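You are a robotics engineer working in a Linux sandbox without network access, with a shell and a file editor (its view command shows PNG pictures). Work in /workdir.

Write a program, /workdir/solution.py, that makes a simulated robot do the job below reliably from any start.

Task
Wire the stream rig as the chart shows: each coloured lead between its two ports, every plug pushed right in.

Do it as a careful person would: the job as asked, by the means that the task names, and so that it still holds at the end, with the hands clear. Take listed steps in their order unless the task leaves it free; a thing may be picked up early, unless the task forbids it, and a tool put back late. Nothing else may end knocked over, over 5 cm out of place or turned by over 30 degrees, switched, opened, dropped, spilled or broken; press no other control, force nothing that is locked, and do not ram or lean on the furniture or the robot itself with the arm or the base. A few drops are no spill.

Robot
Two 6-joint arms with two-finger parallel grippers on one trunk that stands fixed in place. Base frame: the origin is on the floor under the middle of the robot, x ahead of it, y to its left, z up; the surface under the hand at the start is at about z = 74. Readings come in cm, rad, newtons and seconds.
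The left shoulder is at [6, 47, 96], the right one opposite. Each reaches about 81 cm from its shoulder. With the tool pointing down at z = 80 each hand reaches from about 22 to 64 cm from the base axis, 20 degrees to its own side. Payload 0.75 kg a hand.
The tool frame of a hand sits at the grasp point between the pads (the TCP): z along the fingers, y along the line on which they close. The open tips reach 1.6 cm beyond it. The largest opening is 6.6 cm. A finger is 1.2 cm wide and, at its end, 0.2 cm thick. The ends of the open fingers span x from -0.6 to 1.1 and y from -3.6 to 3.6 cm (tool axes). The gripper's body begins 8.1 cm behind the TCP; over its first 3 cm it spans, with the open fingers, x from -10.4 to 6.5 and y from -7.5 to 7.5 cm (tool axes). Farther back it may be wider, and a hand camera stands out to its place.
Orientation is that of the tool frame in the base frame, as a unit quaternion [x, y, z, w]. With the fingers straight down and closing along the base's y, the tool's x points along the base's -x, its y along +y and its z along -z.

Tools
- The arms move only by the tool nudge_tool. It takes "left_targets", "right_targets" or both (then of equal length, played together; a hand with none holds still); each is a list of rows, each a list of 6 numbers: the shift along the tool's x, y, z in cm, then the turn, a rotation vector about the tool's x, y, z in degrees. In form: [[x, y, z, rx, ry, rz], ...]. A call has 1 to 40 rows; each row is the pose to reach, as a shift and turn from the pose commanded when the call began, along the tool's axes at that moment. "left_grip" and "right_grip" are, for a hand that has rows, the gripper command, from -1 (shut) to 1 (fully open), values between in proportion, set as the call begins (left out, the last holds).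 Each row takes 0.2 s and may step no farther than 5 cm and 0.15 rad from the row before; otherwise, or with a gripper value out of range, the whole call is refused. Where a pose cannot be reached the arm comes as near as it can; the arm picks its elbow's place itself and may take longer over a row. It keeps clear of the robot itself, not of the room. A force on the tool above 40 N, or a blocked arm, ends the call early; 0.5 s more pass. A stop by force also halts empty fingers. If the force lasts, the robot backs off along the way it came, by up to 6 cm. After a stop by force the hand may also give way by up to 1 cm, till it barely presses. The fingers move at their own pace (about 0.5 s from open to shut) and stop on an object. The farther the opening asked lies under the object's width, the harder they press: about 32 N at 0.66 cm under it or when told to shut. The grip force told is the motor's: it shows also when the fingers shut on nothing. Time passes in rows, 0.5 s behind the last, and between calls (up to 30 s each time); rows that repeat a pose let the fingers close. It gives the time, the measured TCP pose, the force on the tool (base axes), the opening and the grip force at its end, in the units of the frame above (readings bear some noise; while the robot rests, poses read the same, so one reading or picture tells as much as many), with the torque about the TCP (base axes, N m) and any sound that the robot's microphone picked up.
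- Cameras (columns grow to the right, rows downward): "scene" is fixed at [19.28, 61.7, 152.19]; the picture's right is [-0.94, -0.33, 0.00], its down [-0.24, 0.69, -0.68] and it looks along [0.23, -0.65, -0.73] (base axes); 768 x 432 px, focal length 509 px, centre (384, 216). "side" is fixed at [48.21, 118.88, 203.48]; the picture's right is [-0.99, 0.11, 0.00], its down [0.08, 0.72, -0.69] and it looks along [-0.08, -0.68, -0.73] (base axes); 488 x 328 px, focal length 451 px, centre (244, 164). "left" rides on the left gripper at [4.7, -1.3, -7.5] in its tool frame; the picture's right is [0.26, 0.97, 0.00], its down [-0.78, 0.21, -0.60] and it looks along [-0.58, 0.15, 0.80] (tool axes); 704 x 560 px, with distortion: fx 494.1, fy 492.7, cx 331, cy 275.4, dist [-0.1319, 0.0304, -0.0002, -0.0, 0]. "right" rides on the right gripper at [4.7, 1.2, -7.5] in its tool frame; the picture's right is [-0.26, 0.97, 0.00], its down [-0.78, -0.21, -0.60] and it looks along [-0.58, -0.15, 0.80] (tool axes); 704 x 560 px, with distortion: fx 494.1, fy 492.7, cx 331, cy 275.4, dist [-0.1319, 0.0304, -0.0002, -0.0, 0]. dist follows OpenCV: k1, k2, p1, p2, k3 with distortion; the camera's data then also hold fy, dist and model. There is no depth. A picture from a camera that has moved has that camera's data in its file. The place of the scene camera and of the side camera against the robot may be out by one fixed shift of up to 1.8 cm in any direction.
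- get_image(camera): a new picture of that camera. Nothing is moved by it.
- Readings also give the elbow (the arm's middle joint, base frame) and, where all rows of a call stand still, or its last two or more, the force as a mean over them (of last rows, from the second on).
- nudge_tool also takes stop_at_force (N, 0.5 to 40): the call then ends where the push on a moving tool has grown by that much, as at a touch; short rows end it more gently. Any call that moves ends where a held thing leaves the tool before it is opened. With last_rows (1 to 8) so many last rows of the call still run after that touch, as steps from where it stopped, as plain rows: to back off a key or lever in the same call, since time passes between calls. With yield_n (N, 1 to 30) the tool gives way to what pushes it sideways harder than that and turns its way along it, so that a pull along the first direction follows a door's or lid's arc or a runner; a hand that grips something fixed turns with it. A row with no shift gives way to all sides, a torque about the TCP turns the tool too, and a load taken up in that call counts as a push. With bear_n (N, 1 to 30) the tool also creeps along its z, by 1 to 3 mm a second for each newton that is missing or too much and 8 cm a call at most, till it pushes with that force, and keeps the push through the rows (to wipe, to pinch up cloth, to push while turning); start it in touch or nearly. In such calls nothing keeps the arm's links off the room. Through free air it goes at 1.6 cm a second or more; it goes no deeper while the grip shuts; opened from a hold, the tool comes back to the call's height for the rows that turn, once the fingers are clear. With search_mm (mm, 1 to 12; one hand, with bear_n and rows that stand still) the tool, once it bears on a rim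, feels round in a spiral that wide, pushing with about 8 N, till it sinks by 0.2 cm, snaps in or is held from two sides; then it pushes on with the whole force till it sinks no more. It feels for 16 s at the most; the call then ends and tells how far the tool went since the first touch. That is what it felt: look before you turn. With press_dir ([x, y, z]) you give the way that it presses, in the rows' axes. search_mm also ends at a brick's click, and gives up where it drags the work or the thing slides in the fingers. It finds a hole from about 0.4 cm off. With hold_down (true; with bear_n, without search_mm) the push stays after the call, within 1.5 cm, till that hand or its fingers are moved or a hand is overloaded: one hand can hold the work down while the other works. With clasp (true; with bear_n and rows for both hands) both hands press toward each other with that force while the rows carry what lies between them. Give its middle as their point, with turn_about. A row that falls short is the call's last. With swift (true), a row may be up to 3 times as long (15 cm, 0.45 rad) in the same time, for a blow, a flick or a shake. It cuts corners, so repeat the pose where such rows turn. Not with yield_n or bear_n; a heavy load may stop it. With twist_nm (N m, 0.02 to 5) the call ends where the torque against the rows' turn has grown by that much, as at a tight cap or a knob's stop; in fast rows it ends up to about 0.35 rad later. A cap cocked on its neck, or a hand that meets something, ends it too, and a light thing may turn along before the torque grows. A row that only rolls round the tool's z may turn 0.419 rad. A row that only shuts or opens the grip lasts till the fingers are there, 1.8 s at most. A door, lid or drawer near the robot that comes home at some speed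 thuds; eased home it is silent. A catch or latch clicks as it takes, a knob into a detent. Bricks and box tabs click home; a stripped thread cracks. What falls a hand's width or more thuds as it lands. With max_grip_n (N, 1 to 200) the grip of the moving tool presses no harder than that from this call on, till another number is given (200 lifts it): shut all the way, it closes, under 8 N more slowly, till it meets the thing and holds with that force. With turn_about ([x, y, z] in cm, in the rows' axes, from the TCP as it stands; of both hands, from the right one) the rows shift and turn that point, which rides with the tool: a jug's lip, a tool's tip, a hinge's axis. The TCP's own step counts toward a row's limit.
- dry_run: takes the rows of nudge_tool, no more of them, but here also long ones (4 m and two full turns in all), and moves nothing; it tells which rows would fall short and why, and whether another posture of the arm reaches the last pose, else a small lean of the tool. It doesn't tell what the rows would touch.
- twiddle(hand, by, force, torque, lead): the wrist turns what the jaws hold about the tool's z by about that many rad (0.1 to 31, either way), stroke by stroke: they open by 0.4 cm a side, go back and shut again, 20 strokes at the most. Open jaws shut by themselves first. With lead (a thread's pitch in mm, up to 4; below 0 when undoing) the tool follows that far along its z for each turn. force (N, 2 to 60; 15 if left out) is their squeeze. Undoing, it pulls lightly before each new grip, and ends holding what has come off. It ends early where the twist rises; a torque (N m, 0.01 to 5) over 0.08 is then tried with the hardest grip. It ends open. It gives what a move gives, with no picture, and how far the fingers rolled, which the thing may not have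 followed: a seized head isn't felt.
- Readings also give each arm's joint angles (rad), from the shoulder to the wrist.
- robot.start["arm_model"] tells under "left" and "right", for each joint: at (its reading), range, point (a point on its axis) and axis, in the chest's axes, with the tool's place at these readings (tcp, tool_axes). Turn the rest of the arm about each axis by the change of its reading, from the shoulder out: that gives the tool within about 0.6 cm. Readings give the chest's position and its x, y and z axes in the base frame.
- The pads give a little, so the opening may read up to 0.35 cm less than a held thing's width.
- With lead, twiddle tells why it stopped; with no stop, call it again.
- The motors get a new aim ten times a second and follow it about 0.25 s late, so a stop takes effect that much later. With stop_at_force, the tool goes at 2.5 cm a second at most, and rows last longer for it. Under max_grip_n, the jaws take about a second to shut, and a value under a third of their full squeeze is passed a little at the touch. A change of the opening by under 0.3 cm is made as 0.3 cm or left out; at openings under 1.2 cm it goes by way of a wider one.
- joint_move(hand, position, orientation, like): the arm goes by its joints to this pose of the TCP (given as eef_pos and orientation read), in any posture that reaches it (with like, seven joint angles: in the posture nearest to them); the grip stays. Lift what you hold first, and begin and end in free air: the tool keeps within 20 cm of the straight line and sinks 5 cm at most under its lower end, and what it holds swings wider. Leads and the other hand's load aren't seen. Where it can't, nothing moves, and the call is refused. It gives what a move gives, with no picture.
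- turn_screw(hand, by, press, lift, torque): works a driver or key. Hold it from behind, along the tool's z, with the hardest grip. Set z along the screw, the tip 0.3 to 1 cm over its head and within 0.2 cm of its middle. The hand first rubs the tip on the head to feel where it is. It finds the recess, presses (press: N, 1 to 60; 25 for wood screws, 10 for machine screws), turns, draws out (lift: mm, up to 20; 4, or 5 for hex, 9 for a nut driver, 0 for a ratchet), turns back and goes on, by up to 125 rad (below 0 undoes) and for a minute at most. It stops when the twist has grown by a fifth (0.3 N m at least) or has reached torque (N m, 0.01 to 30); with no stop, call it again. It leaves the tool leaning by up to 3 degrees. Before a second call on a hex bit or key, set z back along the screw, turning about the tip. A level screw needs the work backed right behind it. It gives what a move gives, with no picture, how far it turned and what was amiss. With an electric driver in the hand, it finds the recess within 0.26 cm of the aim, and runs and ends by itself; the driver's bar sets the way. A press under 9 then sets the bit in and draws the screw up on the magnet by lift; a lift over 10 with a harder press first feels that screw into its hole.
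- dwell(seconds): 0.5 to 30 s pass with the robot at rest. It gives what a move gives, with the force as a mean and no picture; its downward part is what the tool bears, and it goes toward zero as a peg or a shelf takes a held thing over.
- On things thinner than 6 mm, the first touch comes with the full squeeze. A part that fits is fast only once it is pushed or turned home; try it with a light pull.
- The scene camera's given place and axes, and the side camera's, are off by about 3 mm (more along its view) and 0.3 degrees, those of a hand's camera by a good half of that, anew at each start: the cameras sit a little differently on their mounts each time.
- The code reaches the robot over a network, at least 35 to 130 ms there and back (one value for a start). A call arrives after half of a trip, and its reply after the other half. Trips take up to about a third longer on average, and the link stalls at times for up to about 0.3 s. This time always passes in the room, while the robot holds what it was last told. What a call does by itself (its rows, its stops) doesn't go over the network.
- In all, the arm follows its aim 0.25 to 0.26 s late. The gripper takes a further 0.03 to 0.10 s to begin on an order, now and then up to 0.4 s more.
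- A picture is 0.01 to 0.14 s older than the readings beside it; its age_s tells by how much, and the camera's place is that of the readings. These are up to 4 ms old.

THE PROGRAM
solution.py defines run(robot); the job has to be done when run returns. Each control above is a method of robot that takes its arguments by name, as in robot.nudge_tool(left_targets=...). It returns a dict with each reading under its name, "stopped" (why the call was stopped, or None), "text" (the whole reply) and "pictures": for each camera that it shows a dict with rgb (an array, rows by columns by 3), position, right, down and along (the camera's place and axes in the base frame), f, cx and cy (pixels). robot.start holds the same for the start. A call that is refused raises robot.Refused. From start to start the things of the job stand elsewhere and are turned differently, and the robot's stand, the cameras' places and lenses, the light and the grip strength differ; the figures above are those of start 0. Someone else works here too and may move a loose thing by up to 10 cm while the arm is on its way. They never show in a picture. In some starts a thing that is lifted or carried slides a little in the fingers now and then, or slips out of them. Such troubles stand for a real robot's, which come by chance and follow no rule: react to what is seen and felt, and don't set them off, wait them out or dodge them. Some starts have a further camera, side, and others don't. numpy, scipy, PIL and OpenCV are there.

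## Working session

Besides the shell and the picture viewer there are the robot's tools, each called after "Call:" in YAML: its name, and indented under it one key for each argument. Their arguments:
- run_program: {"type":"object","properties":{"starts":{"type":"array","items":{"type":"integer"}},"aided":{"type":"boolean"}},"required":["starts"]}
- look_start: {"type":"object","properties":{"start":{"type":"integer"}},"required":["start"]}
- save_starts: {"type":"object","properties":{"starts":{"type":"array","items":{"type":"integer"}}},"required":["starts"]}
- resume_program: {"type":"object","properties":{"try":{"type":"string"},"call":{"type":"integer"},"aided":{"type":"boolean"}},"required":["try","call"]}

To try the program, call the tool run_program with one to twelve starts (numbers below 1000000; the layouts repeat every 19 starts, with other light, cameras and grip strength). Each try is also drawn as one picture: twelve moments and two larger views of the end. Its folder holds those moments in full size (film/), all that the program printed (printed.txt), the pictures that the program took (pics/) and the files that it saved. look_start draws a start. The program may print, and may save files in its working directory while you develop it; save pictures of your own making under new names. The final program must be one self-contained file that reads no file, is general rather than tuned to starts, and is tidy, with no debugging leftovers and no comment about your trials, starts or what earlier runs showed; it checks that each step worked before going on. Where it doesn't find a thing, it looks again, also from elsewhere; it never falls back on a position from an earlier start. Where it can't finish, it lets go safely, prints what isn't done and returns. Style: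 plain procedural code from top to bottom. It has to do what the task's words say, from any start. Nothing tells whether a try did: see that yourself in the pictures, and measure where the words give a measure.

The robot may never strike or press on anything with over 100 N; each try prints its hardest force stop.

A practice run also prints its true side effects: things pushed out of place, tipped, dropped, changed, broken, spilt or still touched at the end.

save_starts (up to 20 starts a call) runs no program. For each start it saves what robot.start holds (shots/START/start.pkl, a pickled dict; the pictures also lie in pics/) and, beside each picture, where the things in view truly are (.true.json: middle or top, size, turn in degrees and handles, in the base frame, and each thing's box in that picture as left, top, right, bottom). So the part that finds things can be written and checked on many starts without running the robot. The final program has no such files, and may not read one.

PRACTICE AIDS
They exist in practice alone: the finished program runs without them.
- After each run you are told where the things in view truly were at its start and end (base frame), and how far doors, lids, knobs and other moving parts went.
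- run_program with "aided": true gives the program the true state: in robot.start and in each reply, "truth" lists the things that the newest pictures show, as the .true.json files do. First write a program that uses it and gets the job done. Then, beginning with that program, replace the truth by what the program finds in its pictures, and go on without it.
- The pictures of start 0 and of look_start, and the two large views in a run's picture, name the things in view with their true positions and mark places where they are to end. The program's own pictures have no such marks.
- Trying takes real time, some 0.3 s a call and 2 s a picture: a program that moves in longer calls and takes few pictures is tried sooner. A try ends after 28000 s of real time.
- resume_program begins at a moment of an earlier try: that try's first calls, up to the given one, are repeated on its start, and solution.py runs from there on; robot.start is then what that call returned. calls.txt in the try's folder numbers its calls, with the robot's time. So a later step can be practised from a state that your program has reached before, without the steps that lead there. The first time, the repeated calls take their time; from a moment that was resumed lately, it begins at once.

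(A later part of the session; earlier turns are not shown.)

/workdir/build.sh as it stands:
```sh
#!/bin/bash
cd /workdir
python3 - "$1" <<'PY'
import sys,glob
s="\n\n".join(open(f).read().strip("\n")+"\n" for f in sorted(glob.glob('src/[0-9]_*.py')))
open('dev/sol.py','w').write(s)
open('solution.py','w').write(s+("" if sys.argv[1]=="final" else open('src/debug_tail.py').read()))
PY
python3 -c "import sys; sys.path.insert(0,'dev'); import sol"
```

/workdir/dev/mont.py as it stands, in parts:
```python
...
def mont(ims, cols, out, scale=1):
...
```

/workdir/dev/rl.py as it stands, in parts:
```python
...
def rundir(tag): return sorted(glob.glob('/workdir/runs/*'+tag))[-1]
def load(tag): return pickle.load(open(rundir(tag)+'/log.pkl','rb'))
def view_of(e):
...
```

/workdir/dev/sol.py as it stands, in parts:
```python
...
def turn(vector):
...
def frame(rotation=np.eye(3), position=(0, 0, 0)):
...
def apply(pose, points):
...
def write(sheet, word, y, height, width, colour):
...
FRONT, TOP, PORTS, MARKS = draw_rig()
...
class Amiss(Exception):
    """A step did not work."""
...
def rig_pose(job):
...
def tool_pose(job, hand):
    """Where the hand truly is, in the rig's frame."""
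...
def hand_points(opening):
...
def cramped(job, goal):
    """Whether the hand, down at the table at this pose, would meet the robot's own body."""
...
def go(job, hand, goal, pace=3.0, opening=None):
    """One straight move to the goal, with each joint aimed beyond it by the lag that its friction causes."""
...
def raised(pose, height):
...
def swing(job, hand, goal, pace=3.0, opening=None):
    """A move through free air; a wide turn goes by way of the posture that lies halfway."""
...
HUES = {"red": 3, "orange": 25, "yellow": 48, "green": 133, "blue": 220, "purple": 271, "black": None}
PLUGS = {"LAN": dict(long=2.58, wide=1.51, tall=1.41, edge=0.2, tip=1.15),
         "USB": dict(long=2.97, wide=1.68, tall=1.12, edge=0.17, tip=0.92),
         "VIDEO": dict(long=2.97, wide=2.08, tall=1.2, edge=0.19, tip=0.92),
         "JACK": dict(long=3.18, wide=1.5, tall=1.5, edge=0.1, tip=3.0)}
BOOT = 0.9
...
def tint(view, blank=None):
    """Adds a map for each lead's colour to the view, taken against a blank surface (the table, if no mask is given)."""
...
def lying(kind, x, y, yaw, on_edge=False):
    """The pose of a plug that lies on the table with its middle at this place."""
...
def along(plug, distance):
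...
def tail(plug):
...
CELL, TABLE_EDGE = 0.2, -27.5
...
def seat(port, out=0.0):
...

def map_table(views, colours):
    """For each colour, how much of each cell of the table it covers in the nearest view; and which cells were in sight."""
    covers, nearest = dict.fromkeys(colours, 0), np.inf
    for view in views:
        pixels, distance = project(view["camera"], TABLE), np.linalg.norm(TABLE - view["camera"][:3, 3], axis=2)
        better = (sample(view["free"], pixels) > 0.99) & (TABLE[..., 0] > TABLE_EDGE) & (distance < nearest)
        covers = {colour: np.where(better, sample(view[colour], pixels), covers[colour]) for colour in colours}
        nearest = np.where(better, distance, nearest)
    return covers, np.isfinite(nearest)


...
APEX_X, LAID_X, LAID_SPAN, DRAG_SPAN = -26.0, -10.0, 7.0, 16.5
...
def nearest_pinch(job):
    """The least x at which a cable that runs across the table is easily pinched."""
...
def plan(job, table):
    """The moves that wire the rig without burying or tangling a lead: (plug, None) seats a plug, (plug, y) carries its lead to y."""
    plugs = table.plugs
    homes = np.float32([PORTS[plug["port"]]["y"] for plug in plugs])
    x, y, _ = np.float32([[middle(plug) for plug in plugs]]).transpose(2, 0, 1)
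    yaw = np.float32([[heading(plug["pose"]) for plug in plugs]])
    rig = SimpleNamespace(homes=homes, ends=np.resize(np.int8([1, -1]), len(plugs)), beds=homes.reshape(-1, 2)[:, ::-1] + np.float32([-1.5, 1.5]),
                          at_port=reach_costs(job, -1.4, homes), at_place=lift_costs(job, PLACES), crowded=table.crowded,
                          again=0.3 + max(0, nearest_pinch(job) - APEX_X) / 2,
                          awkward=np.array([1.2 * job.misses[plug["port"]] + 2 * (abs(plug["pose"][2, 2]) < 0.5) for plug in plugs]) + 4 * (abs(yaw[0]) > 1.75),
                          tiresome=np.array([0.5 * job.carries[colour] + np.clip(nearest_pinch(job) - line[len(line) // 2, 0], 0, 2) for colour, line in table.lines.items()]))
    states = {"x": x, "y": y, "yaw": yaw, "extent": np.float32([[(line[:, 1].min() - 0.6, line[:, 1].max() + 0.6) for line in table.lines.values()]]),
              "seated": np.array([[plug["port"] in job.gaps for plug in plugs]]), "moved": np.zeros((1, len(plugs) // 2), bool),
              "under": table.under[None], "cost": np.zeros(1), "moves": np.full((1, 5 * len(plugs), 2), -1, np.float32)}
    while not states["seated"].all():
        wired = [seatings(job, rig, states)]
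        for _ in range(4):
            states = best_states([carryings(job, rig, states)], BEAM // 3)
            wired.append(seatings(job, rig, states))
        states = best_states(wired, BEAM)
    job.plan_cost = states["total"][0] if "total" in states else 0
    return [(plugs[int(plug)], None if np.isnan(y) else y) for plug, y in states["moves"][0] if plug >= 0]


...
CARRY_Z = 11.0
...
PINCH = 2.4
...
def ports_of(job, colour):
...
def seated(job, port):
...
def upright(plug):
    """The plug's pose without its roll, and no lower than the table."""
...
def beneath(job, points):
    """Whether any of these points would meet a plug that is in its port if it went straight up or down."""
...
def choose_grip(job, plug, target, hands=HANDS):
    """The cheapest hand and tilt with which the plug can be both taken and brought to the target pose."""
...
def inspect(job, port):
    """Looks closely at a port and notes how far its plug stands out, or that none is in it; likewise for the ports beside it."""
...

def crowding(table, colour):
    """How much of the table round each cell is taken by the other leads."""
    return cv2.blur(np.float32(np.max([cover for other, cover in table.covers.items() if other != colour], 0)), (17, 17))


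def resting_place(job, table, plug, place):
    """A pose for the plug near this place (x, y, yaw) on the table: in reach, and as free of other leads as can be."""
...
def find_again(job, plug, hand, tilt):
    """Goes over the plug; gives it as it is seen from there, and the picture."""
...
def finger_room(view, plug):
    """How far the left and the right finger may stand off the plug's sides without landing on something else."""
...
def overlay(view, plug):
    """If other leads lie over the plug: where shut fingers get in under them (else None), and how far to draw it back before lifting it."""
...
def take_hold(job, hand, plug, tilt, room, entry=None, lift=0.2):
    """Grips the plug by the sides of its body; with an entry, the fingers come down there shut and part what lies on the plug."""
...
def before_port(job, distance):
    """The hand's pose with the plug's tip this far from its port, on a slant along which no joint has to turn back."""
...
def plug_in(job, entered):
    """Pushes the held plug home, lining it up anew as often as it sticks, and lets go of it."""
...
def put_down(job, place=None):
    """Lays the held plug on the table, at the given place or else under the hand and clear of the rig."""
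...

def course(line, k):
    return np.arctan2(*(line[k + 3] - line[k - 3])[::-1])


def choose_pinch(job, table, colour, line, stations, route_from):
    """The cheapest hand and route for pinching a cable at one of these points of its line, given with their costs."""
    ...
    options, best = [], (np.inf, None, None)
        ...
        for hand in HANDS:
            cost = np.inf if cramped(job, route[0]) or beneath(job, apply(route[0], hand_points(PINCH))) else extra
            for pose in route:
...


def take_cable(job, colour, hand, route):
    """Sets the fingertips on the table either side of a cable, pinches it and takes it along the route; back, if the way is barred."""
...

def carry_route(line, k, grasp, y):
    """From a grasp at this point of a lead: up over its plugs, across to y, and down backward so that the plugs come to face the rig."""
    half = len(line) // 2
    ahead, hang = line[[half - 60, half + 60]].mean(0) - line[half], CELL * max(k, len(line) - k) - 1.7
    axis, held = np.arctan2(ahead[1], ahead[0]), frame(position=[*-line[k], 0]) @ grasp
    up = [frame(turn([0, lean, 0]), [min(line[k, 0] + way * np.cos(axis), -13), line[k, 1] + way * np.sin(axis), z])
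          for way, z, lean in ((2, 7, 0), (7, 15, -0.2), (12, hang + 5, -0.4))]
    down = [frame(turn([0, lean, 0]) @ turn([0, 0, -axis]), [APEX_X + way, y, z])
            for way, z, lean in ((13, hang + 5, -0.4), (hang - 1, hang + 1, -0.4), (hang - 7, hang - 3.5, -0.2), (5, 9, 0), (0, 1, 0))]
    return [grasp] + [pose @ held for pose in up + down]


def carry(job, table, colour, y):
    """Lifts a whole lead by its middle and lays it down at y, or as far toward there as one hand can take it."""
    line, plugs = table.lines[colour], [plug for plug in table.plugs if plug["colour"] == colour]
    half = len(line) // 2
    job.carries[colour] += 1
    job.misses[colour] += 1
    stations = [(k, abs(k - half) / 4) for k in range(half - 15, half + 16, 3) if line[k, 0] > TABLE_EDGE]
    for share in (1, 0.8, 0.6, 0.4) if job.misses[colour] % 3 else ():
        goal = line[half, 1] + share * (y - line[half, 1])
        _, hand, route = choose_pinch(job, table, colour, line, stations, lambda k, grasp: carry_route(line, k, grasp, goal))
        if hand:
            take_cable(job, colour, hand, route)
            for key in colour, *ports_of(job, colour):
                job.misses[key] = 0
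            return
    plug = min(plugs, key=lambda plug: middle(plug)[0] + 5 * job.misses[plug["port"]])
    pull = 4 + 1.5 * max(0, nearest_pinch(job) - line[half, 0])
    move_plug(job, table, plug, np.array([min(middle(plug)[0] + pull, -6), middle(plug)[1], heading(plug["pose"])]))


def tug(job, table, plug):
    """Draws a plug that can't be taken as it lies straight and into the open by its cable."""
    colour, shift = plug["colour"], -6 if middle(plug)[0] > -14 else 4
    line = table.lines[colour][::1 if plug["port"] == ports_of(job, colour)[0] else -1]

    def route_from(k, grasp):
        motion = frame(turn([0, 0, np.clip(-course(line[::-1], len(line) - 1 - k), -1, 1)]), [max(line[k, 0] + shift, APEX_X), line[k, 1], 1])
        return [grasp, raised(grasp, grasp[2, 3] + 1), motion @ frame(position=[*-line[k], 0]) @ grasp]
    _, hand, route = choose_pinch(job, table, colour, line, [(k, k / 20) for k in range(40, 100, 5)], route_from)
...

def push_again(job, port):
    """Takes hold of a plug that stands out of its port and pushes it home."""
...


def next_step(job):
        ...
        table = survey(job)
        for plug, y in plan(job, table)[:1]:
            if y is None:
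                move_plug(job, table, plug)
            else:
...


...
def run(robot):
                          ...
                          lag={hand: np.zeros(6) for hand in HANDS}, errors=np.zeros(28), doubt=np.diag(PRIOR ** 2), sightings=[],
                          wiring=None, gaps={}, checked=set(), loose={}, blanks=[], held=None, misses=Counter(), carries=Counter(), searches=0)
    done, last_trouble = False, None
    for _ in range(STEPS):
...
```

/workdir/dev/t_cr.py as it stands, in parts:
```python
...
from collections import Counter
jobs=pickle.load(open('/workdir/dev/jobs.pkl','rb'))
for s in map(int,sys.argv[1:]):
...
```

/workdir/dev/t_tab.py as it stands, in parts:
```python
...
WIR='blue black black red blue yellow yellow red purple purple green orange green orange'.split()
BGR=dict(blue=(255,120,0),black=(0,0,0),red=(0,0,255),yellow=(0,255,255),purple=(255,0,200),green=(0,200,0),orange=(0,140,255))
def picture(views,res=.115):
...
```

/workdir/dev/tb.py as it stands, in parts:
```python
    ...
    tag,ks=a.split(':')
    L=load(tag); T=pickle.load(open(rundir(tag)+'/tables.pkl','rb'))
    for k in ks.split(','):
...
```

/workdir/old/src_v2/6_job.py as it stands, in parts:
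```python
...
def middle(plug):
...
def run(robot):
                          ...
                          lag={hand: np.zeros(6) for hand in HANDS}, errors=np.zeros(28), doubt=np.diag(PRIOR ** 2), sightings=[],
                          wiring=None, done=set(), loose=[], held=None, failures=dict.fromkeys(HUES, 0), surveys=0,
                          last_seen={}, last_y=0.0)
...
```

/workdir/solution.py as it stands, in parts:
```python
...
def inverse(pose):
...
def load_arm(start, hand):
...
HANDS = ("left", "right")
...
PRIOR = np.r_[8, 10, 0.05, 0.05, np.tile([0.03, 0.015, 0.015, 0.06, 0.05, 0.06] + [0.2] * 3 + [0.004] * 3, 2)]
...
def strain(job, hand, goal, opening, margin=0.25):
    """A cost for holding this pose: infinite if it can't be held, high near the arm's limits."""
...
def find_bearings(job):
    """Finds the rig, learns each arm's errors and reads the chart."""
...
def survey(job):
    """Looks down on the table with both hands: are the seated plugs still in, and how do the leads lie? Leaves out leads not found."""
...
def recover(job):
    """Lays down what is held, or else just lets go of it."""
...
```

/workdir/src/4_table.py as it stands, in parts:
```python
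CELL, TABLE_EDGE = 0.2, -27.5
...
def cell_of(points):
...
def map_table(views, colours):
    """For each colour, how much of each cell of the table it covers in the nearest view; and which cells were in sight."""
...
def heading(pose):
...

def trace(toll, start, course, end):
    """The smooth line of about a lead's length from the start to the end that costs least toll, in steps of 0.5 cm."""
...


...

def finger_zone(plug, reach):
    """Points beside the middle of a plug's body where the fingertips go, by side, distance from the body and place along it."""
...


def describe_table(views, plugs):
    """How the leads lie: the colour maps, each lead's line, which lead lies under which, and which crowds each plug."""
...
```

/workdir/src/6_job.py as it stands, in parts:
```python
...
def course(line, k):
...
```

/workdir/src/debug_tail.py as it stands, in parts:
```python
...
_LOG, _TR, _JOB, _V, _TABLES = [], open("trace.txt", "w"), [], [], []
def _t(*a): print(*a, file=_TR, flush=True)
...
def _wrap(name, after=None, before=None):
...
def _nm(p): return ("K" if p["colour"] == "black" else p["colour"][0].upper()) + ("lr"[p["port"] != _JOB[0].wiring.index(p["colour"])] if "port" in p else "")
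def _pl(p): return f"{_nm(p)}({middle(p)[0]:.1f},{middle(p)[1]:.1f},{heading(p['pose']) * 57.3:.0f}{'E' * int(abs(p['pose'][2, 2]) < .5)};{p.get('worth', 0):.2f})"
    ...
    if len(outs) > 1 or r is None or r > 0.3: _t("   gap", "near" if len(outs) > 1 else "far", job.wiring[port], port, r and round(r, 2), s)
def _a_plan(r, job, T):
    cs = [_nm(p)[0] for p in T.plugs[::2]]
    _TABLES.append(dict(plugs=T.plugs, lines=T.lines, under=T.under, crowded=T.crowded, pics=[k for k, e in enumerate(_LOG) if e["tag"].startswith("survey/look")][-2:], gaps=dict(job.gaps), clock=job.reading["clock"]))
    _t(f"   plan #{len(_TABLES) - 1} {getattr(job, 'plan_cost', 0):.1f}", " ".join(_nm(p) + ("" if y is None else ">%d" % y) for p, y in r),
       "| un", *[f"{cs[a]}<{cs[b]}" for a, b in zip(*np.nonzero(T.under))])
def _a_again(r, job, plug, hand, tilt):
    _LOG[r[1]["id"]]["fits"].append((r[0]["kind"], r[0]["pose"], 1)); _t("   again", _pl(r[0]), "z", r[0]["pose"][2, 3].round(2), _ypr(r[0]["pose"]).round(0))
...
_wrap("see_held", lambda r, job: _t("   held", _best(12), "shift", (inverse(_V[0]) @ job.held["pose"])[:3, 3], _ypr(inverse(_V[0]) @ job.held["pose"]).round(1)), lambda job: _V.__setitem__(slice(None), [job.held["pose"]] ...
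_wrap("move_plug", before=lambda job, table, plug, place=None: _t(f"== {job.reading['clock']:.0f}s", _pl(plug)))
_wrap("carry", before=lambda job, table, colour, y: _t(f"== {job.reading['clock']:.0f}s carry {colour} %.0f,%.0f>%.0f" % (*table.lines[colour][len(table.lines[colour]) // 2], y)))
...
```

View /workdir/view/a.png

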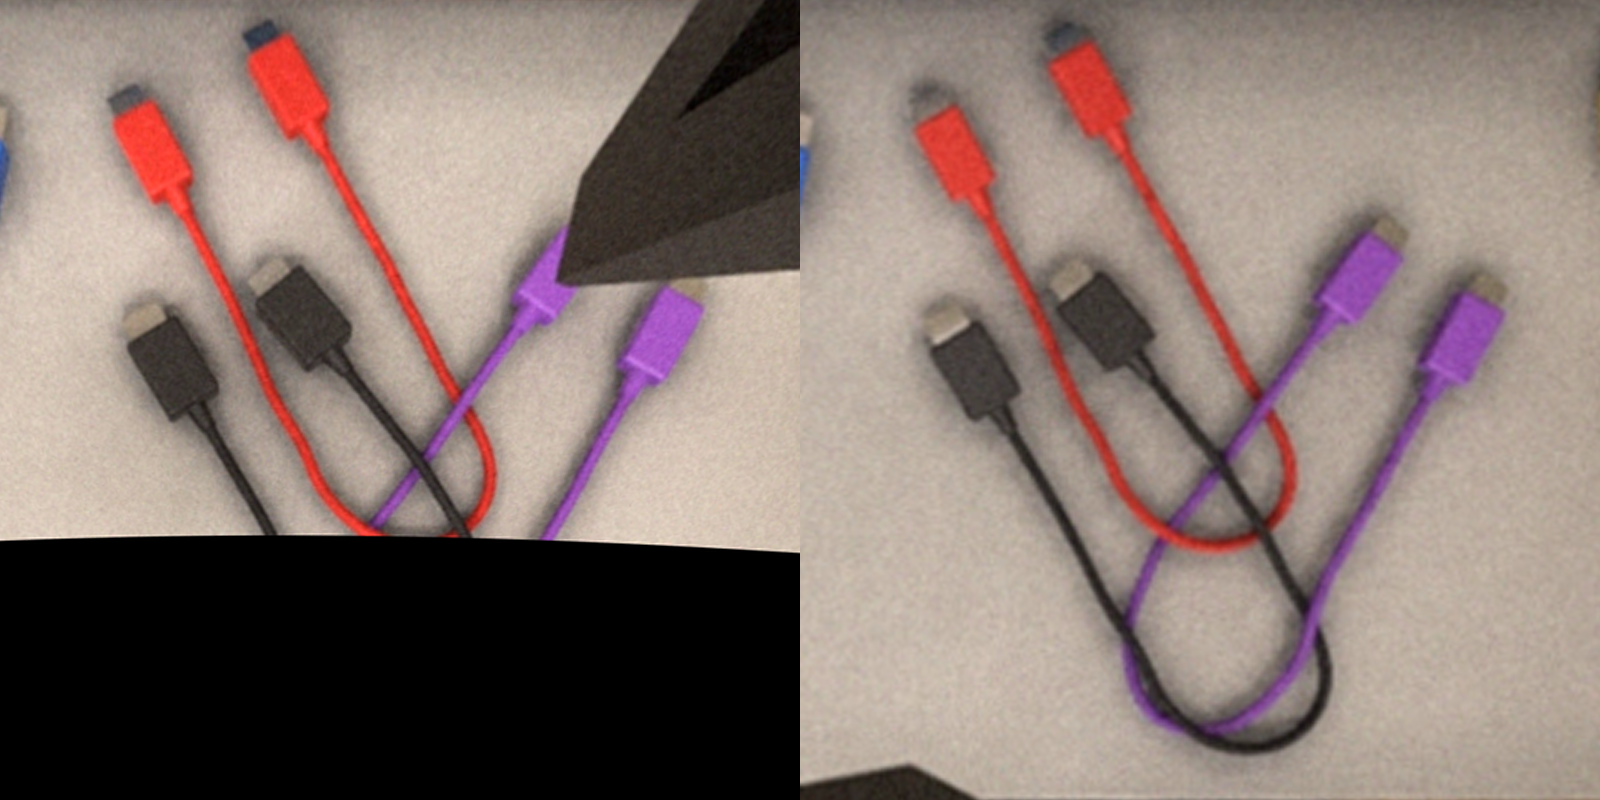

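```bash
cd /workdir; cp -r src old/src_027; python3 - <<'EOF'
p='src/4_table.py'; s=open(p).read()
old=s[s.index("def trace("):s.index("def finger_zone(")]
new='''def trace(toll, start, course, end=None):
    """The smooth line of about a lead's length from the start to the end, if that is known, that costs least toll; in steps of 0.5 cm."""
    bends = np.array([0, -0.07, 0.07, -0.2, 0.2, -0.42, 0.42])
    lines, courses, costs, best = start[None, None], np.array([course]), np.zeros(1), (np.inf, None)
    for count in range(1, 72):
        parents, courses = np.repeat(np.arange(len(costs)), len(bends)), (courses[:, None] + bends).ravel()
        points = lines[parents, -1] + 0.5 * np.c_[np.cos(courses), np.sin(courses)]
        costs = (costs[:, None] + 2 * bends ** 2).ravel() + toll[cell_of(points)]
        rest = 0 * points if end is None else end - points
        left, veer = np.linalg.norm(rest, axis=1), abs(wrapped(np.arctan2(*rest.T[::-1]) - courses))
        order = np.argsort(costs + np.maximum(0, left + veer * np.minimum(left / 4, 2) - (33 - count / 2)))
        keys = np.int64(np.c_[points / 0.25, courses / 0.2] + 500) @ [1, 1000, 1000000]
        keep = order[np.sort(np.unique(keys[order], return_index=True)[1])[:700]]
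        lines, courses, costs = np.concatenate([lines[parents[keep]], points[keep, None]], 1), courses[keep], costs[keep]
        totals = costs + 4 * left[keep] + 0.5 * max(0, 54 - count)
        if totals.min() < best[0] and count >= (58 if end is None else 40):
            best = (totals.min(), lines[totals.argmin()])
    return best[1]


def cable_from(covers, seen, plug, end=None):
    """The line of the cable that starts at this plug, in steps of one cell."""
    toll = np.where(seen, 0.6 * (1 - covers[plug["colour"]]) + 1.4 * (1 - np.max(list(covers.values()), 0)), 0.4)
    cable = trace(toll, plug["root"], heading(plug["pose"]) + np.pi, end)
    return np.transpose([np.interp(np.arange(0, len(cable) - 1, CELL / 0.5), np.arange(len(cable)), column) for column in cable.T])


def lost_mate(covers, seen, plug):
    """A stand-in for the plug that was not found at the other end of this one's cable."""
    cable = cable_from(covers, seen, plug)
    yaw = course(cable, len(cable) - 4)
    pose = frame(turn([0, 0, yaw]), [*cable[-1], 0.6]) @ frame(position=[PLUGS[plug["kind"]]["long"] + BOOT, 0, 0])
    return plug | {"pose": pose, "root": cable[-1], "lost": True}


def follow_lead(covers, seen, plugs):
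    """A lead's line from tip to tip, in steps of one cell, and how surely it is uppermost at each point."""
    own, size = covers[plugs[0]["colour"]], PLUGS[plugs[0]["kind"]]
    cable = cable_from(covers, seen, plugs[1])[::-1] if "lost" in plugs[0] else cable_from(covers, seen, plugs[0], plugs[1]["root"])
    stations = np.arange(size["tip"], -size["long"] - BOOT, -CELL)
    first, second = (np.array([along(plug, station) - tail(plug) for station in stations])[:, :2] + plug["root"] for plug in plugs)
    line = np.vstack([first, cable, second[::-1]])
    bare = np.r_[stations > -0.4, np.zeros(len(cable), bool), stations[::-1] > -0.4]
    shown = cv2.erode(np.float32(np.where(seen[cell_of(line)] & ~bare, own[cell_of(line)], 0.6)), np.ones((3, 1), np.uint8)).ravel()
    return line, np.full(len(line), 0.6) if plugs[0]["colour"] == "black" else shown


def meetings(a, b):
    """The numbers of the steps, along each of two lines, at which they cross."""
    a_step, b_step, between = np.diff(a, axis=0)[:, None], np.diff(b, axis=0)[None], b[None, :-1] - a[:-1, None]
    area, on_a, on_b = (u[..., 0] * v[..., 1] - u[..., 1] * v[..., 0] + 1e-12 for u, v in ((a_step, b_step), (between, b_step), (between, a_step)))
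    return np.argwhere((abs(on_a / area - 0.5) < 0.5) & (abs(on_b / area - 0.5) < 0.5))


def crossings(first, second):
    """For each place where two leads cross: its number along the first, and how much better the first shows there than the second."""
    (a, a_shown), (b, b_shown) = first, second
    return [(i, a_shown[i:i + 2].min() - b_shown[j:j + 2].min()) for i, j in meetings(a, b)]


'''
s=s.replace(old,new)
s=s.replace('''def trace(''','''def course(line, k, reach=3):
    return np.arctan2(*(line[k + reach] - line[k - reach])[::-1])


def wrapped(angle):
    return (angle + np.pi) % (2 * np.pi) - np.pi


def trace(''',1)
old=s[s.index("def describe_table("):]
new='''def describe_table(views, pairs):
    """How the leads lie, given the plugs found of each: the colour maps, the lines, the crossings and which lead crowds which plug."""
    covers, seen = map_table(views, HUES)
    plugs = []
    for ports, found in pairs:
        found = found + [lost_mate(covers, seen, found[0]) | {"port": None}] if len(found) == 1 else found
        loose = sorted((plug for plug in found if plug.get("port") is None), key=lambda plug: middle(plug)[1])
        plugs += [next((plug for plug in found if plug.get("port") == port), None) or loose.pop() | {"port": port} for port in ports]
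    leads = [follow_lead(covers, seen, plugs[k:k + 2]) for k in range(0, len(plugs), 2)]
    under, crowded, passes = np.zeros((len(leads),) * 2, bool), np.zeros((len(plugs), len(leads))), [[] for _ in leads]
    for a, b in zip(*np.nonzero(1 - np.eye(len(leads)))):
        found = crossings(leads[a], leads[b])
        passes[a] += [(k, margin, b) for k, margin in found]
        under[a, b] = sum(margin for _, margin in found) < 0 or any(margin < -0.2 for _, margin in found)
    for k, plug in enumerate(plugs):
        zone = np.vstack([finger_zone(plug, np.array([0.1, 0.4, 0.7])).reshape(-1, 3), middle(plug)])
        gaps = [np.linalg.norm(line[:, None] - zone[:, :2], axis=2).min(1) - 0.5 * (abs(np.arange(len(line)) - len(line) / 2) > 80) for line, _ in leads]
        crowded[k] = [np.clip(1.5 - 2 * gap.min(), 0, 1) * (lead != k // 2) for lead, gap in enumerate(gaps)]
    lines = {plug["colour"]: line for plug, (line, _) in zip(plugs[::2], leads)}
    return SimpleNamespace(plugs=plugs, covers=covers, lines=lines, under=under, passes=passes, crowded=crowded)
'''
s=s.replace(old,new)
open(p,'w').write(s)
EOF
grep -n '"port"' src/6_job.py | head -40
```

```text
71:    return {"colour": job.wiring[port], "kind": PORTS[port]["kind"], "pose": seat(port, job.gaps.get(port, 0)), "port": port}
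201:            plugs += [seated(job, port) if port in job.gaps else loose.pop() | {"port": port} for port in ports_of(job, colour)]
221:            cost = costs[k] + 0.3 * choose_grip(job, plug, there["pose"])[0] + 0.1 * min(choose_grip(job, there, seat(plug["port"]))[0], 20)
319:    return apply(pose, [PLUGS[job.held["kind"]]["tip"], 0, 0]) - seat(job.held["port"])[:3, 3]
325:    pose = seat(job.held["port"], PLUGS[job.held["kind"]]["tip"] + distance)
337:    if not np.isfinite(strain(job, hand, carrying(job, seat(job.held["port"])), PLUGS[job.held["kind"]]["wide"] - 0.3, 0.05)):
360:    hand, port, size = job.held["hand"], job.held["port"], PLUGS[job.held["kind"]]
468:    plug = min(plugs, key=lambda plug: middle(plug)[0] + 5 * job.misses[plug["port"]])
476:    line = table.lines[colour][::1 if plug["port"] == ports_of(job, colour)[0] else -1]
489:    colour, port, size = plug["colour"], plug["port"], PLUGS[plug["kind"]]
```

```bash
cd /workdir; python3 - <<'EOF'
p='src/4_table.py'; s=open(p).read()
old=s[s.index("def describe_table("):s.index("    leads = [follow_lead")]
new='''def describe_table(covers, seen, plugs):
    """How the leads lie: the colour maps, each lead's line, which lead lies under which and where, and which crowds each plug."""
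'''
s=s.replace(old,new)
s=s.replace('''def map_table(views, colours):''','''def map_table(views):''').replace("dict.fromkeys(colours, 0)","dict.fromkeys(HUES, 0)").replace("covers[colour]) for colour in colours}","covers[colour]) for colour in HUES}")
s=s.replace('''def cable_from(''','''def rooted(views, plug):
    """Adds the place on the table's map at which the plug's cable starts."""
    eye, end = views[int(middle(plug)[1] < 0)]["camera"][:3, 3], tail(plug)
    return plug | {"root": (eye + (end - eye) * (eye[2] - 0.45) / (eye[2] - end[2]))[:2]}


def cable_from(''')
open(p,'w').write(s)

p='src/5_plan.py'; s=open(p).read()
s=s.replace('''awkward=np.array([1.2 * job.misses[plug["port"]] + 2 * (abs(plug["pose"][2, 2]) < 0.5) for plug in plugs]) + 4 * (abs(yaw[0]) > 1.75),''',
 '''awkward=np.array([1.2 * job.misses[plug["port"]] + 2 * (abs(plug["pose"][2, 2]) < 0.5) + 4 * ("lost" in plug) for plug in plugs]) + 4 * (abs(yaw[0]) > 1.75),''')
s+='''

def knots(job, table):
    """For each pair of leads, whether each lies under the other, directly or by way of other loose leads."""
    loose = np.array([plug["port"] not in job.gaps for plug in table.plugs]).reshape(-1, 2).any(1)
    below = table.under
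    for lead in np.flatnonzero(loose):
        below = below | np.outer(below[:, lead], below[lead])
    return below & below.T & ~np.eye(len(loose), dtype=bool)


def unhookings(job, table):
    """Moves that undo a crossing between knotted leads: an end that lies uppermost is swung about the first place where it is held down.
    Gives their costs, the plugs' numbers and the places (x, y, yaw) for the plugs, cheapest first."""
    knotted, lines, moves = knots(job, table), list(table.lines.values()), []
    for number, plug in enumerate(table.plugs):
        lead, size = number // 2, PLUGS[plug["kind"]]
        line = lines[lead][::-1] if number % 2 else lines[lead]
        passes = sorted((len(line) - 2 - k if number % 2 else k, margin, other) for k, margin, other in table.passes[lead])
        pivot = next((k for k, margin, _ in passes if margin < 0), 0)
        undone = sum(k < pivot and knotted[lead, other] for k, _, other in passes)
        if plug["port"] in job.gaps or "lost" in plug or not undone or not 25 < pivot < len(line) - 25:
            continue
        others = [line[pivot + 5:] if other == lead else lines[other] for other in range(len(lines))]
        things = np.vstack([np.c_[other, np.full(len(other), 0.25)] for other in others] +
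                           [[*along(other, -back)[:2], 0.9] for other in table.plugs if other is not plug for back in (0, 1.3, 2.6)])
        for yaw, more in itertools.product(np.arange(-1.5, 1.51, 0.04), (0, -1.5, 1.5, 3)):
            tip = line[pivot] + (pivot * CELL + more) * np.array([np.cos(yaw), np.sin(yaw)])
            leg = np.linspace(tip, line[pivot], pivot)[:-5]
            made = np.array([len(meetings(leg[[0, -1]], other)) for other in others])
            place = np.r_[tip - (size["tip"] + size["long"] / 2) * np.array([np.cos(yaw), np.sin(yaw)]), yaw]
            if made @ knotted[lead] < undone and tip[0] < -1.2 and place[0] > TABLE_EDGE + 4 and abs(place[1]) < 42:
                gap = (np.linalg.norm(leg[:22, None] - things[:, :2], axis=2) - things[:, 2]).min() - size["wide"] / 2
                bend = abs(wrapped(yaw - course(line, pivot) - np.pi))
                cost = (0.7 * (made.sum() - undone) + 1.5 * max(0, 1.2 - gap) + 0.8 * bend ** 2 + 0.15 * abs(more) + 0.3 * abs(yaw)
                        + table.crowded[number].sum() + 1.2 * job.misses[plug["port"]] + 0.5 * job.unhooked[plug["port"]])
                moves.append((cost, number, tuple(place)))
    return sorted(moves)
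'''
open(p,'w').write(s)

p='src/1_core.py'; s=open(p).read()
s="import itertools\n"+s
open(p,'w').write(s)

p='src/6_job.py'; s=open(p).read()
old=s[s.index("    plugs = []\n    for colour, loose in job.loose.items():"):s.index("def crowding(")]
new='''    covers, seen = map_table(views)
    plugs = []
    for colour, found in job.loose.items():
        home = {port: rooted(views, seated(job, port)) for port in ports_of(job, colour) if port in job.gaps}
        loose = [rooted(views, plug) for plug in found]
        if len(home) + len(loose) == 1:
            loose.append(lost_mate(covers, seen, *home.values(), *loose))
        if home or loose:
            loose.sort(key=lambda plug: middle(plug)[1])
            plugs += [home.get(port) or loose.pop() | {"port": port} for port in ports_of(job, colour)]
    return describe_table(covers, seen, plugs)


'''
s=s.replace(old,new)
s=s.replace('''def course(line, k):
    return np.arctan2(*(line[k + 3] - line[k - 3])[::-1])


''','')
s=s.replace("cramped(job, route[0]) or beneath(job, apply(route[0], hand_points(PINCH))) else extra","cramped(job, route[0]) or any(beneath(job, apply(pose, hand_points(PINCH))) for pose in route) else extra")
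old=s[s.index("def carry_route("):s.index("def push_again(")]
new='''def carry_route(line, k, grasp, y):
    """From a grasp at this point of a lead: up over its plugs, across to y, and down backward so that the plugs come to face the rig."""
    half = len(line) // 2
    ahead, hang = line[[half - 60, half + 60]].mean(0) - line[half], CELL * max(k, len(line) - k) - 1.7
    across, held = course(line, half, 20), frame(position=[*-line[k], 0]) @ grasp
    axis = wrapped(across + np.copysign(np.pi / 2, ahead @ [-np.sin(across), np.cos(across)]))
    up = [frame(turn([0, lean, 0]), [*np.minimum(line[k] + share * ahead, [-13, np.inf]), z])
          for share, z, lean in ((0.2, 7, 0), (0.7, 15, -0.2), (1.2, hang + 5, -0.4))]
    down = [frame(turn([0, lean, 0]) @ turn([0, 0, -axis]), [APEX_X + way, y, z])
            for way, z, lean in ((13, hang + 5, -0.4), (hang - 1, hang + 1, -0.4), (hang - 7, hang - 3.5, -0.2), (5, 9, 0), (0, 1, 0))]
    return [grasp] + [pose @ held for pose in up + down]


def carry(job, table, colour, y):
    """Lifts a whole lead by its middle and lays it down at y, or as far toward there as one hand can take it.
    A lead whose middle can't be pinched is first drawn farther onto the table by a plug."""
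    line, half = table.lines[colour], len(table.lines[colour]) // 2
    job.carries[colour] += 1
    job.misses[colour] += 1
    stations = [(k, abs(k - half) / 4) for k in range(half - 15, half + 16, 3)]
    for share in (1, 0.8, 0.6, 0.4) if job.misses[colour] % 3 else ():
        goal = line[half, 1] + share * (y - line[half, 1])
        _, hand, route = choose_pinch(job, table, colour, line, stations, lambda k, grasp: carry_route(line, k, grasp, goal))
        if hand:
            take_cable(job, colour, hand, route)
            for key in colour, *ports_of(job, colour):
                job.misses[key] = 0
            return
    plug = min((plug for plug in table.plugs if plug["colour"] == colour and "lost" not in plug),
               key=lambda plug: middle(plug)[0] + 5 * job.misses[plug["port"]])
    pull = 4 + 1.5 * max(0, nearest_pinch(job) - line[half, 0])
    handle(job, table, plug, np.array([min(middle(plug)[0] + pull, -6), middle(plug)[1], 0.5 * heading(plug["pose"])]))


def tug(job, table, plug):
    """Draws a plug that can't be taken as it lies into the open, or back onto the table, by its cable."""
    colour, x = plug["colour"], middle(plug)[0]
    shift, lift = (-6, 1) if x > -14 else (4, 1) if x > TABLE_EDGE + 2 else (12, 12)
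    line = table.lines[colour][::1 if plug["port"] == ports_of(job, colour)[0] else -1]

    def route_from(k, grasp):
        held, spin = frame(position=[*-line[k], 0]) @ grasp, turn([0, 0, np.clip(-wrapped(course(line, k) + np.pi), -1, 1)])
        there = [max(line[k, 0] + shift, APEX_X) if shift < 0 else min(line[k, 0] + shift, -10), line[k, 1]]
        return [grasp, raised(grasp, grasp[2, 3] + lift), frame(spin, [*there, lift]) @ held, frame(spin, [*there, 1]) @ held]
    _, hand, route = choose_pinch(job, table, colour, line, [(k, k / 20) for k in range(40, len(line) - 50, 5)], route_from)
    if hand is None:
        raise Amiss(f"the {colour} lead is out of reach")
    take_cable(job, colour, hand, route)


def move_plug(job, plug, place=None, height=CARRY_Z):
    """Takes a loose plug at this height to the given pose on the table, or else into its port."""
    colour, port, size = plug["colour"], plug["port"], PLUGS[plug["kind"]]
    target, lift = seat(port) if place is None else place, 0.6 if job.misses[port] % 3 else 0.2
    plug, view = find_again(job, plug, *choose_grip(job, plug, target)[1:])
    job.misses[port] += 1
    _, hand, tilt = choose_grip(job, plug, target, [view["hand"]])
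    if hand is None:
        raise Amiss(f"the {colour} plug is out of reach")
    entry, back = overlay(view, plug)
    while back < 6 and beneath(job, apply(upright(plug), np.mgrid[-size["long"]:size["tip"] + 0.4:0.3, -0.8:0.9:0.8, :1].reshape(3, -1).T - [back, 0, 0])):
        back += 0.5
    job.checked.clear()
    take_hold(job, hand, plug, tilt, finger_room(view, plug), entry, lift)
    job.misses[port] = 0
    job.loose[colour] = [other for other in job.loose[colour] if np.linalg.norm(middle(other) - middle(plug)) > 1]
    if back:
        go(job, hand, frame(position=upright(plug)[:3, :3] @ [-back, 0, 0.1]) @ tool_pose(job, hand), 1.5)
    go(job, hand, raised(tool_pose(job, hand), height), 2.0)
    if place is not None:
        return put_down(job, place)
    swing(job, hand, raised(before_port(job, 4), height))
    plug_in(job, False)
    inspect(job, port)


def handle(job, table, plug, spot=None):
    """Takes a loose plug to its port or to about this spot (x, y, yaw); one that is hard to take is first laid better, or tugged."""
    port = plug["port"]
    awkward, y, home = job.misses[port] % 3, middle(plug)[1], PORTS[port]["y"]
    if spot is None and (awkward or choose_grip(job, plug, seat(port))[1] is None):
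        spot = np.array([LAID_X, np.median([y + np.clip(home - y, -3, 3), home, -rig_pose(job)[1, 3]]), 0.5 * heading(plug["pose"])])
    place = None if spot is None else resting_place(job, table, plug, spot)
    if "lost" in plug or spot is not None and place is None or awkward == 2 or abs(plug["pose"][2, 2]) < 0.5 and not awkward:
        job.misses[port] += 1
        tug(job, table, plug)
    else:
        move_plug(job, plug, place)


def unhook(job, table):
    """Undoes a crossing between leads that are wound round each other; False if there is none that can be undone."""
    for _, number, spot in unhookings(job, table)[:40] if job.unhooked.total() < 12 else ():
        plug = table.plugs[number]
        place = lying(plug["kind"], *spot)
        if choose_grip(job, plug, place)[1]:
            job.unhooked[plug["port"]] += 1
            move_plug(job, plug, place, 8.0 if job.gaps else 5.5)
            return True
    return False


'''
s=s.replace(old,new)
s=s.replace('''        for plug, y in plan(job, table)[:1]:
            if y is None:
                move_plug(job, table, plug)''','''        for plug, y in [] if unhook(job, table) else plan(job, table)[:1]:
            if y is None:
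                handle(job, table, plug)''')
s=s.replace("misses=Counter(), carries=Counter(), searches=0)","misses=Counter(), carries=Counter(),\n                          unhooked=Counter(), searches=0)")
open(p,'w').write(s)

p='src/debug_tail.py'; s=open(p).read()
s=s.replace('''def _a_plan(r, job, T):
    cs = [_nm(p)[0] for p in T.plugs[::2]]
    _TABLES.append(dict(plugs=T.plugs, lines=T.lines, under=T.under, crowded=T.crowded, pics=[k for k, e in enumerate(_LOG) if e["tag"].startswith("survey/look")][-2:], gaps=dict(job.gaps), clock=job.reading["clock"]))
    _t(f"   plan #{len(_TABLES) - 1} {getattr(job, 'plan_cost', 0):.1f}", " ".join(_nm(p) + ("" if y is None else ">%d" % y) for p, y in r),
       "| un", *[f"{cs[a]}<{cs[b]}" for a, b in zip(*np.nonzero(T.under))])
''','''def _a_survey(T, job):
    cs = [_nm(p)[0] for p in T.plugs[::2]]; live = [any(p["port"] not in job.gaps for p in T.plugs[k:k + 2]) for k in range(0, len(T.plugs), 2)]
    _TABLES.append(dict(plugs=T.plugs, lines=T.lines, under=T.under, passes=T.passes, crowded=T.crowded, pics=[k for k, e in enumerate(_LOG) if e["tag"].startswith("survey/look")][-2:], gaps=dict(job.gaps), clock=job.reading["clock"], errors=job.errors.copy(), arms=job.arms))
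    _t(f"   plan #{len(_TABLES) - 1} | un", *[f"{cs[a]}<{cs[b]}" for a, b in zip(*np.nonzero(T.under)) if live[a] or live[b]], *["lost" + _nm(p) for p in T.plugs if "lost" in p])
def _a_plan(r, job, T): _t(f"   moves {getattr(job, 'plan_cost', 0):.1f}", " ".join(_nm(p) + ("" if y is None else ">%d" % y) for p, y in r))
_wrap("survey", _a_survey)
''')
s=s.replace('''_wrap("move_plug", before=lambda job, table, plug, place=None: _t(f"== {job.reading['clock']:.0f}s", _pl(plug)))''','''_wrap("handle", before=lambda job, table, plug, place=None: _t(f"== {job.reading['clock']:.0f}s", _pl(plug)))
_wrap("move_plug", before=lambda job, plug, place=None, height=None: height and _t(f"== {job.reading['clock']:.0f}s UNHOOK", _pl(plug)))''')
open(p,'w').write(s)
EOF
./build.sh dbg; cat > dev/t_uh.py <<'EOF'
from t_tab import *
from collections import Counter
import sol
jobs=pickle.load(open('/workdir/dev/jobs.pkl','rb'))
ims=[]
for a in sys.argv[1:]:
    tag,ks=a.split(':'); L=load(tag); T=pickle.load(open(rundir(tag)+'/tables.pkl','rb'))
    for k in ks.split(','):
        t=T[int(k)]; views=[tint(view_of(L[i])) for i in t['pics']]; im,px=picture(views,float(os.environ.get('RES',.1)))
        covers,seen=map_table(views); table=describe_table(covers,seen,t['plugs'])
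        job=jobs[int(tag.split('start')[1])%19]; job.gaps=t['gaps']; job.misses=Counter(); job.carries=Counter(); job.unhooked=Counter(); job.wiring=WIR
        t0=time.time(); mv=unhookings(job,table); best={}
        for c,n,pl in mv: best.setdefault(n,(c,pl))
        print(tag,k,'%.1fs'%(time.time()-t0),[(table.plugs[n]['colour'],'lr'[n%2],round(c,2),np.round(pl,1).tolist()) for n,(c,pl) in best.items()])
        for n,(c,pl) in best.items():
            p=table.plugs[n]|{'pose':lying(table.plugs[n]['kind'],*pl)}
            cv2.line(im,px(along(p,1)),px(along(p,-9)),BGR[p['colour']],1); cv2.line(im,px(along(p,0)),px(along(p,-3)),(255,255,255),5 if c==mv[0][0] else 2)
        if os.environ.get('LINES'):
            for c,line in table.lines.items(): cv2.polylines(im,[np.int32([px(p) for p in line])],False,(255,255,255),1)
        cv2.putText(im,tag[4:]+' #'+k,(3,im.shape[0]-6),0,.6,(0,255,255),2); ims.append(im)
mont(ims,2 if len(ims)>1 else 1,'/workdir/view/a.png',1)
EOF
cd dev; python3 t_uh.py 027_start19:0 027_start21:0 027_start24:0 027_start31:0
```

```text
027_start19 0 0.7s [('black', 'r', np.float64(1.55), [-13.8, -5.3, -0.7]), ('purple', 'l', np.float64(2.21), [-9.1, 8.4, 0.4]), ('black', 'l', np.float64(5.41), [-20.6, -20.2, -1.5]), ('purple', 'r', np.float64(6.11), [-11.1, 12.6, 0.4]), ('red', 'l', np.float64(6.14), [-3.5, -4.4, -0.5])]
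027_start21 0 0.3s [('purple', 'r', np.float64(0.67), [-10.7, -9.9, -0.5]), ('yellow', 'r', np.float64(5.81), [-4.5, -29.1, -1.2])]
027_start24 0 0.3s [('black', 'r', np.float64(-0.01), [-3.7, 6.2, 0.1]), ('purple', 'r', np.float64(4.58), [-8.0, -21.4, -1.3])]
027_start31 0 0.3s [('black', 'l', np.float64(0.12), [-3.6, 14.5, -0.1]), ('red', 'l', np.float64(4.37), [-2.8, 38.6, 1.0])]
```

View /workdir/view/a.png

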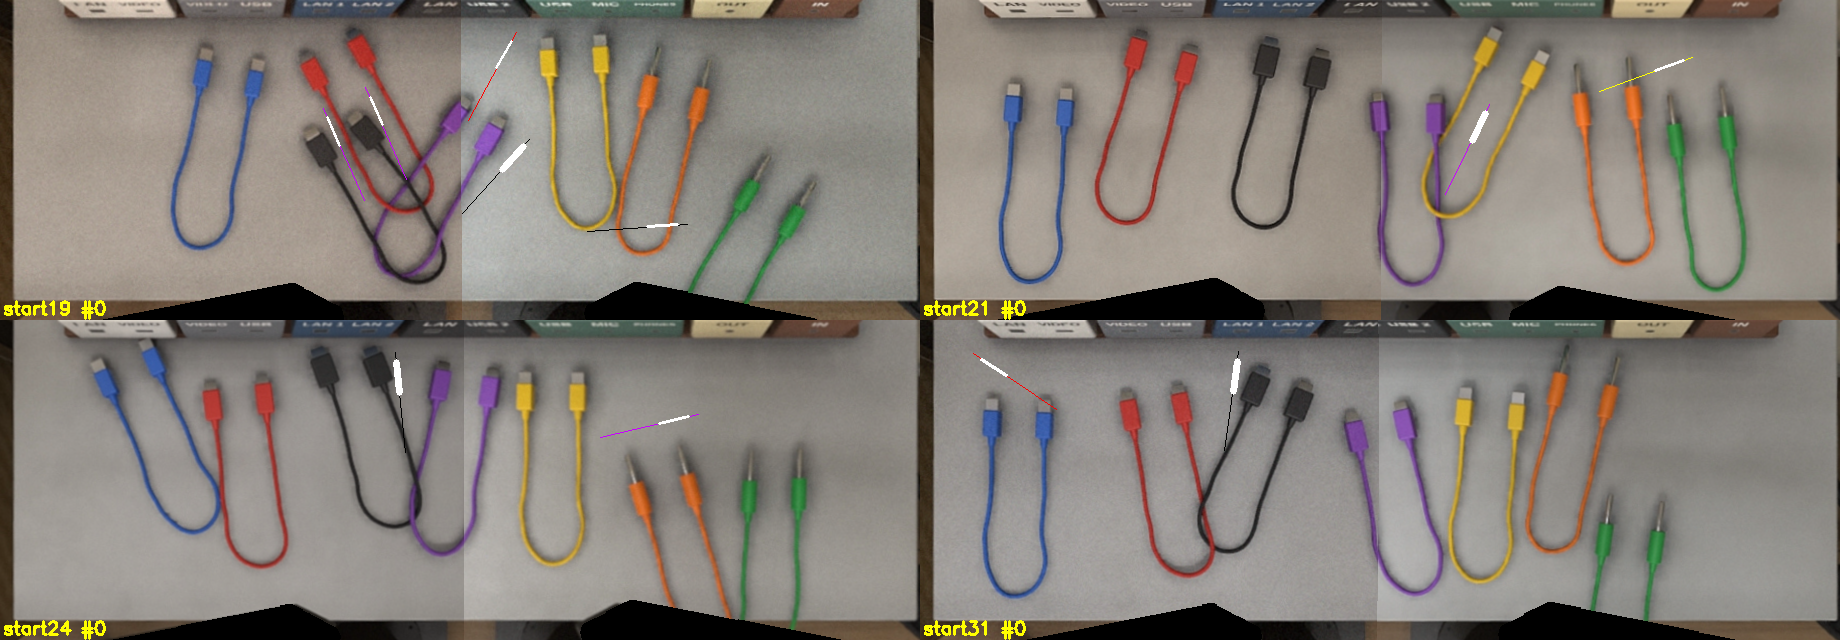

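```bash
cd /workdir; python3 - <<'EOF'
p='src/5_plan.py'; s=open(p).read()
s=s.replace('''        pivot = next((k for k, margin, _ in passes if margin < 0), 0)
        undone = sum(k < pivot and knotted[lead, other] for k, _, other in passes)
        if plug["port"] in job.gaps or "lost" in plug or not undone or not 25 < pivot < len(line) - 25:
            continue
        others = [line[pivot + 5:] if other == lead else lines[other] for other in range(len(lines))]
''','''        held = next((k for k, margin, _ in passes if margin < 0), 0)
        undone = sum(k < held and knotted[lead, other] for k, _, other in passes)
        if plug["port"] in job.gaps or "lost" in plug or not undone or not 30 < held < len(line) - 25:
            continue
        pivot = max(held - 8, (held + 1 + max(k for k, _, _ in passes if k < held)) // 2)
        others = [line[pivot + 5:] if other == lead else lines[other] for other in range(len(lines))]
''')
s=s.replace("leg = np.linspace(tip, line[pivot], pivot)[:-5]","leg = np.linspace(tip, line[pivot], pivot)")
open(p,'w').write(s)
EOF
./build.sh dbg; cd dev; python3 t_uh.py 027_start19:0 027_start21:0 027_start24:0 027_start31:0
```

```text
027_start19 0 0.6s [('purple', 'l', np.float64(2.11), [-9.6, 7.9, 0.5]), ('black', 'r', np.float64(2.45), [-19.6, 15.3, 1.5]), ('purple', 'r', np.float64(4.69), [-12.0, 12.6, 0.5]), ('black', 'l', np.float64(5.3), [-3.8, -4.5, -0.3])]
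027_start21 0 0.2s [('purple', 'r', np.float64(0.76), [-10.8, -9.6, -0.5])]
027_start24 0 0.1s [('black', 'r', np.float64(1.16), [-4.7, -0.3, -0.4])]
027_start31 0 0.2s [('black', 'l', np.float64(0.73), [-4.6, 22.8, 0.3])]
```

View /workdir/view/a.png

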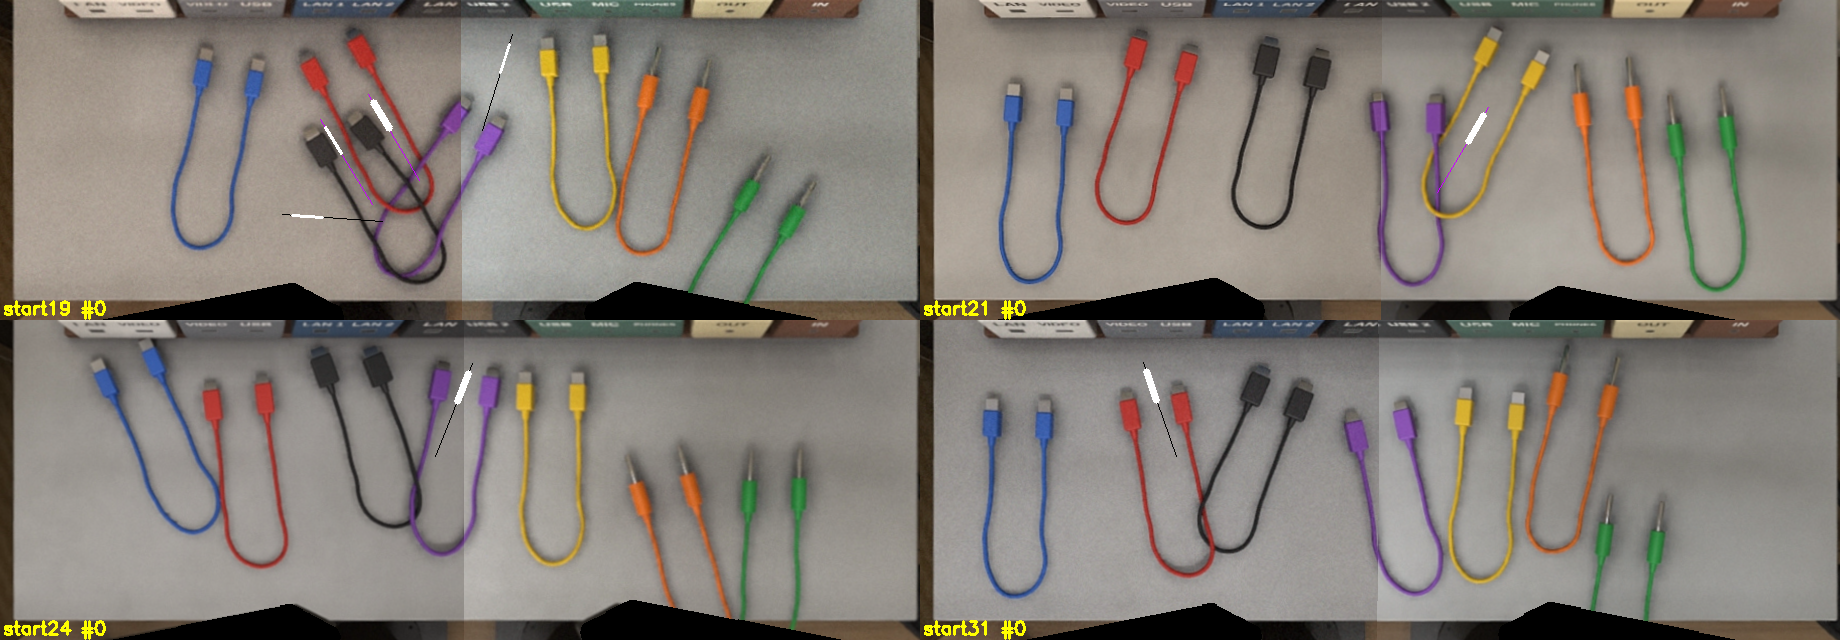

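```bash
cd /workdir; python3 - <<'EOF'
p='src/5_plan.py'; s=open(p).read()
s=s.replace("if made @ knotted[lead] < undone and tip[0]","if made @ knotted[lead] < undone and not made[lead] and tip[0]")
open(p,'w').write(s)
EOF
cat > dev/exp7.py <<'EOF'

def _main(robot):
    global carry_route
    job = SimpleNamespace(robot=robot, reading=robot.start, arms={hand: load_arm(robot.start, hand) for hand in HANDS},
                          lag={hand: np.zeros(6) for hand in HANDS}, errors=np.zeros(28), doubt=np.diag(PRIOR ** 2), sightings=[],
                          wiring=None, gaps={}, checked=set(), loose={}, blanks=[], held=None, misses=Counter(), carries=Counter(), unhooked=Counter(), searches=0)
    find_bearings(job)
    for n in range(10):
        try:
            table = survey(job)
            if not unhook(job, table): break
        except Amiss:
            recover(job)
    if n < 3:
        plain = carry_route
        def flipped(line, k, grasp, y):
            r = plain(line, k, grasp, y); held = frame(position=[*-line[k], 0]) @ grasp
            for sign in (1, -1):
                spin = lambda a: inverse(held) @ frame(turn([0, 0, a])) @ held
                out = r[:4] + [r[3] @ spin(sign * np.pi / 2), r[3] @ spin(sign * np.pi)] + [p @ spin(np.pi) for p in r[4:]]
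                if any(all(np.isfinite(strain(job, h, p, 2.4)) for p in out) for h in HANDS): break
            return out
        carry_route = flipped
        colour, y = ("black", 30) if rig_pose(job)[1, 3] < -5 else ("blue", 33)
        for attempt in range(2):
            try:
                carry(job, table, colour, y); break
            except Amiss:
                recover(job); table = survey(job)
        for n in range(2):
            try:
                table = survey(job)
                handle(job, table, [p for p in table.plugs if p["colour"] == colour and p["port"] not in job.gaps][0])
            except Amiss:
                recover(job)
    survey(job)
EOF
./build.sh dbg; cat dev/exp7.py >> solution.py
```

```text
(no output)
```

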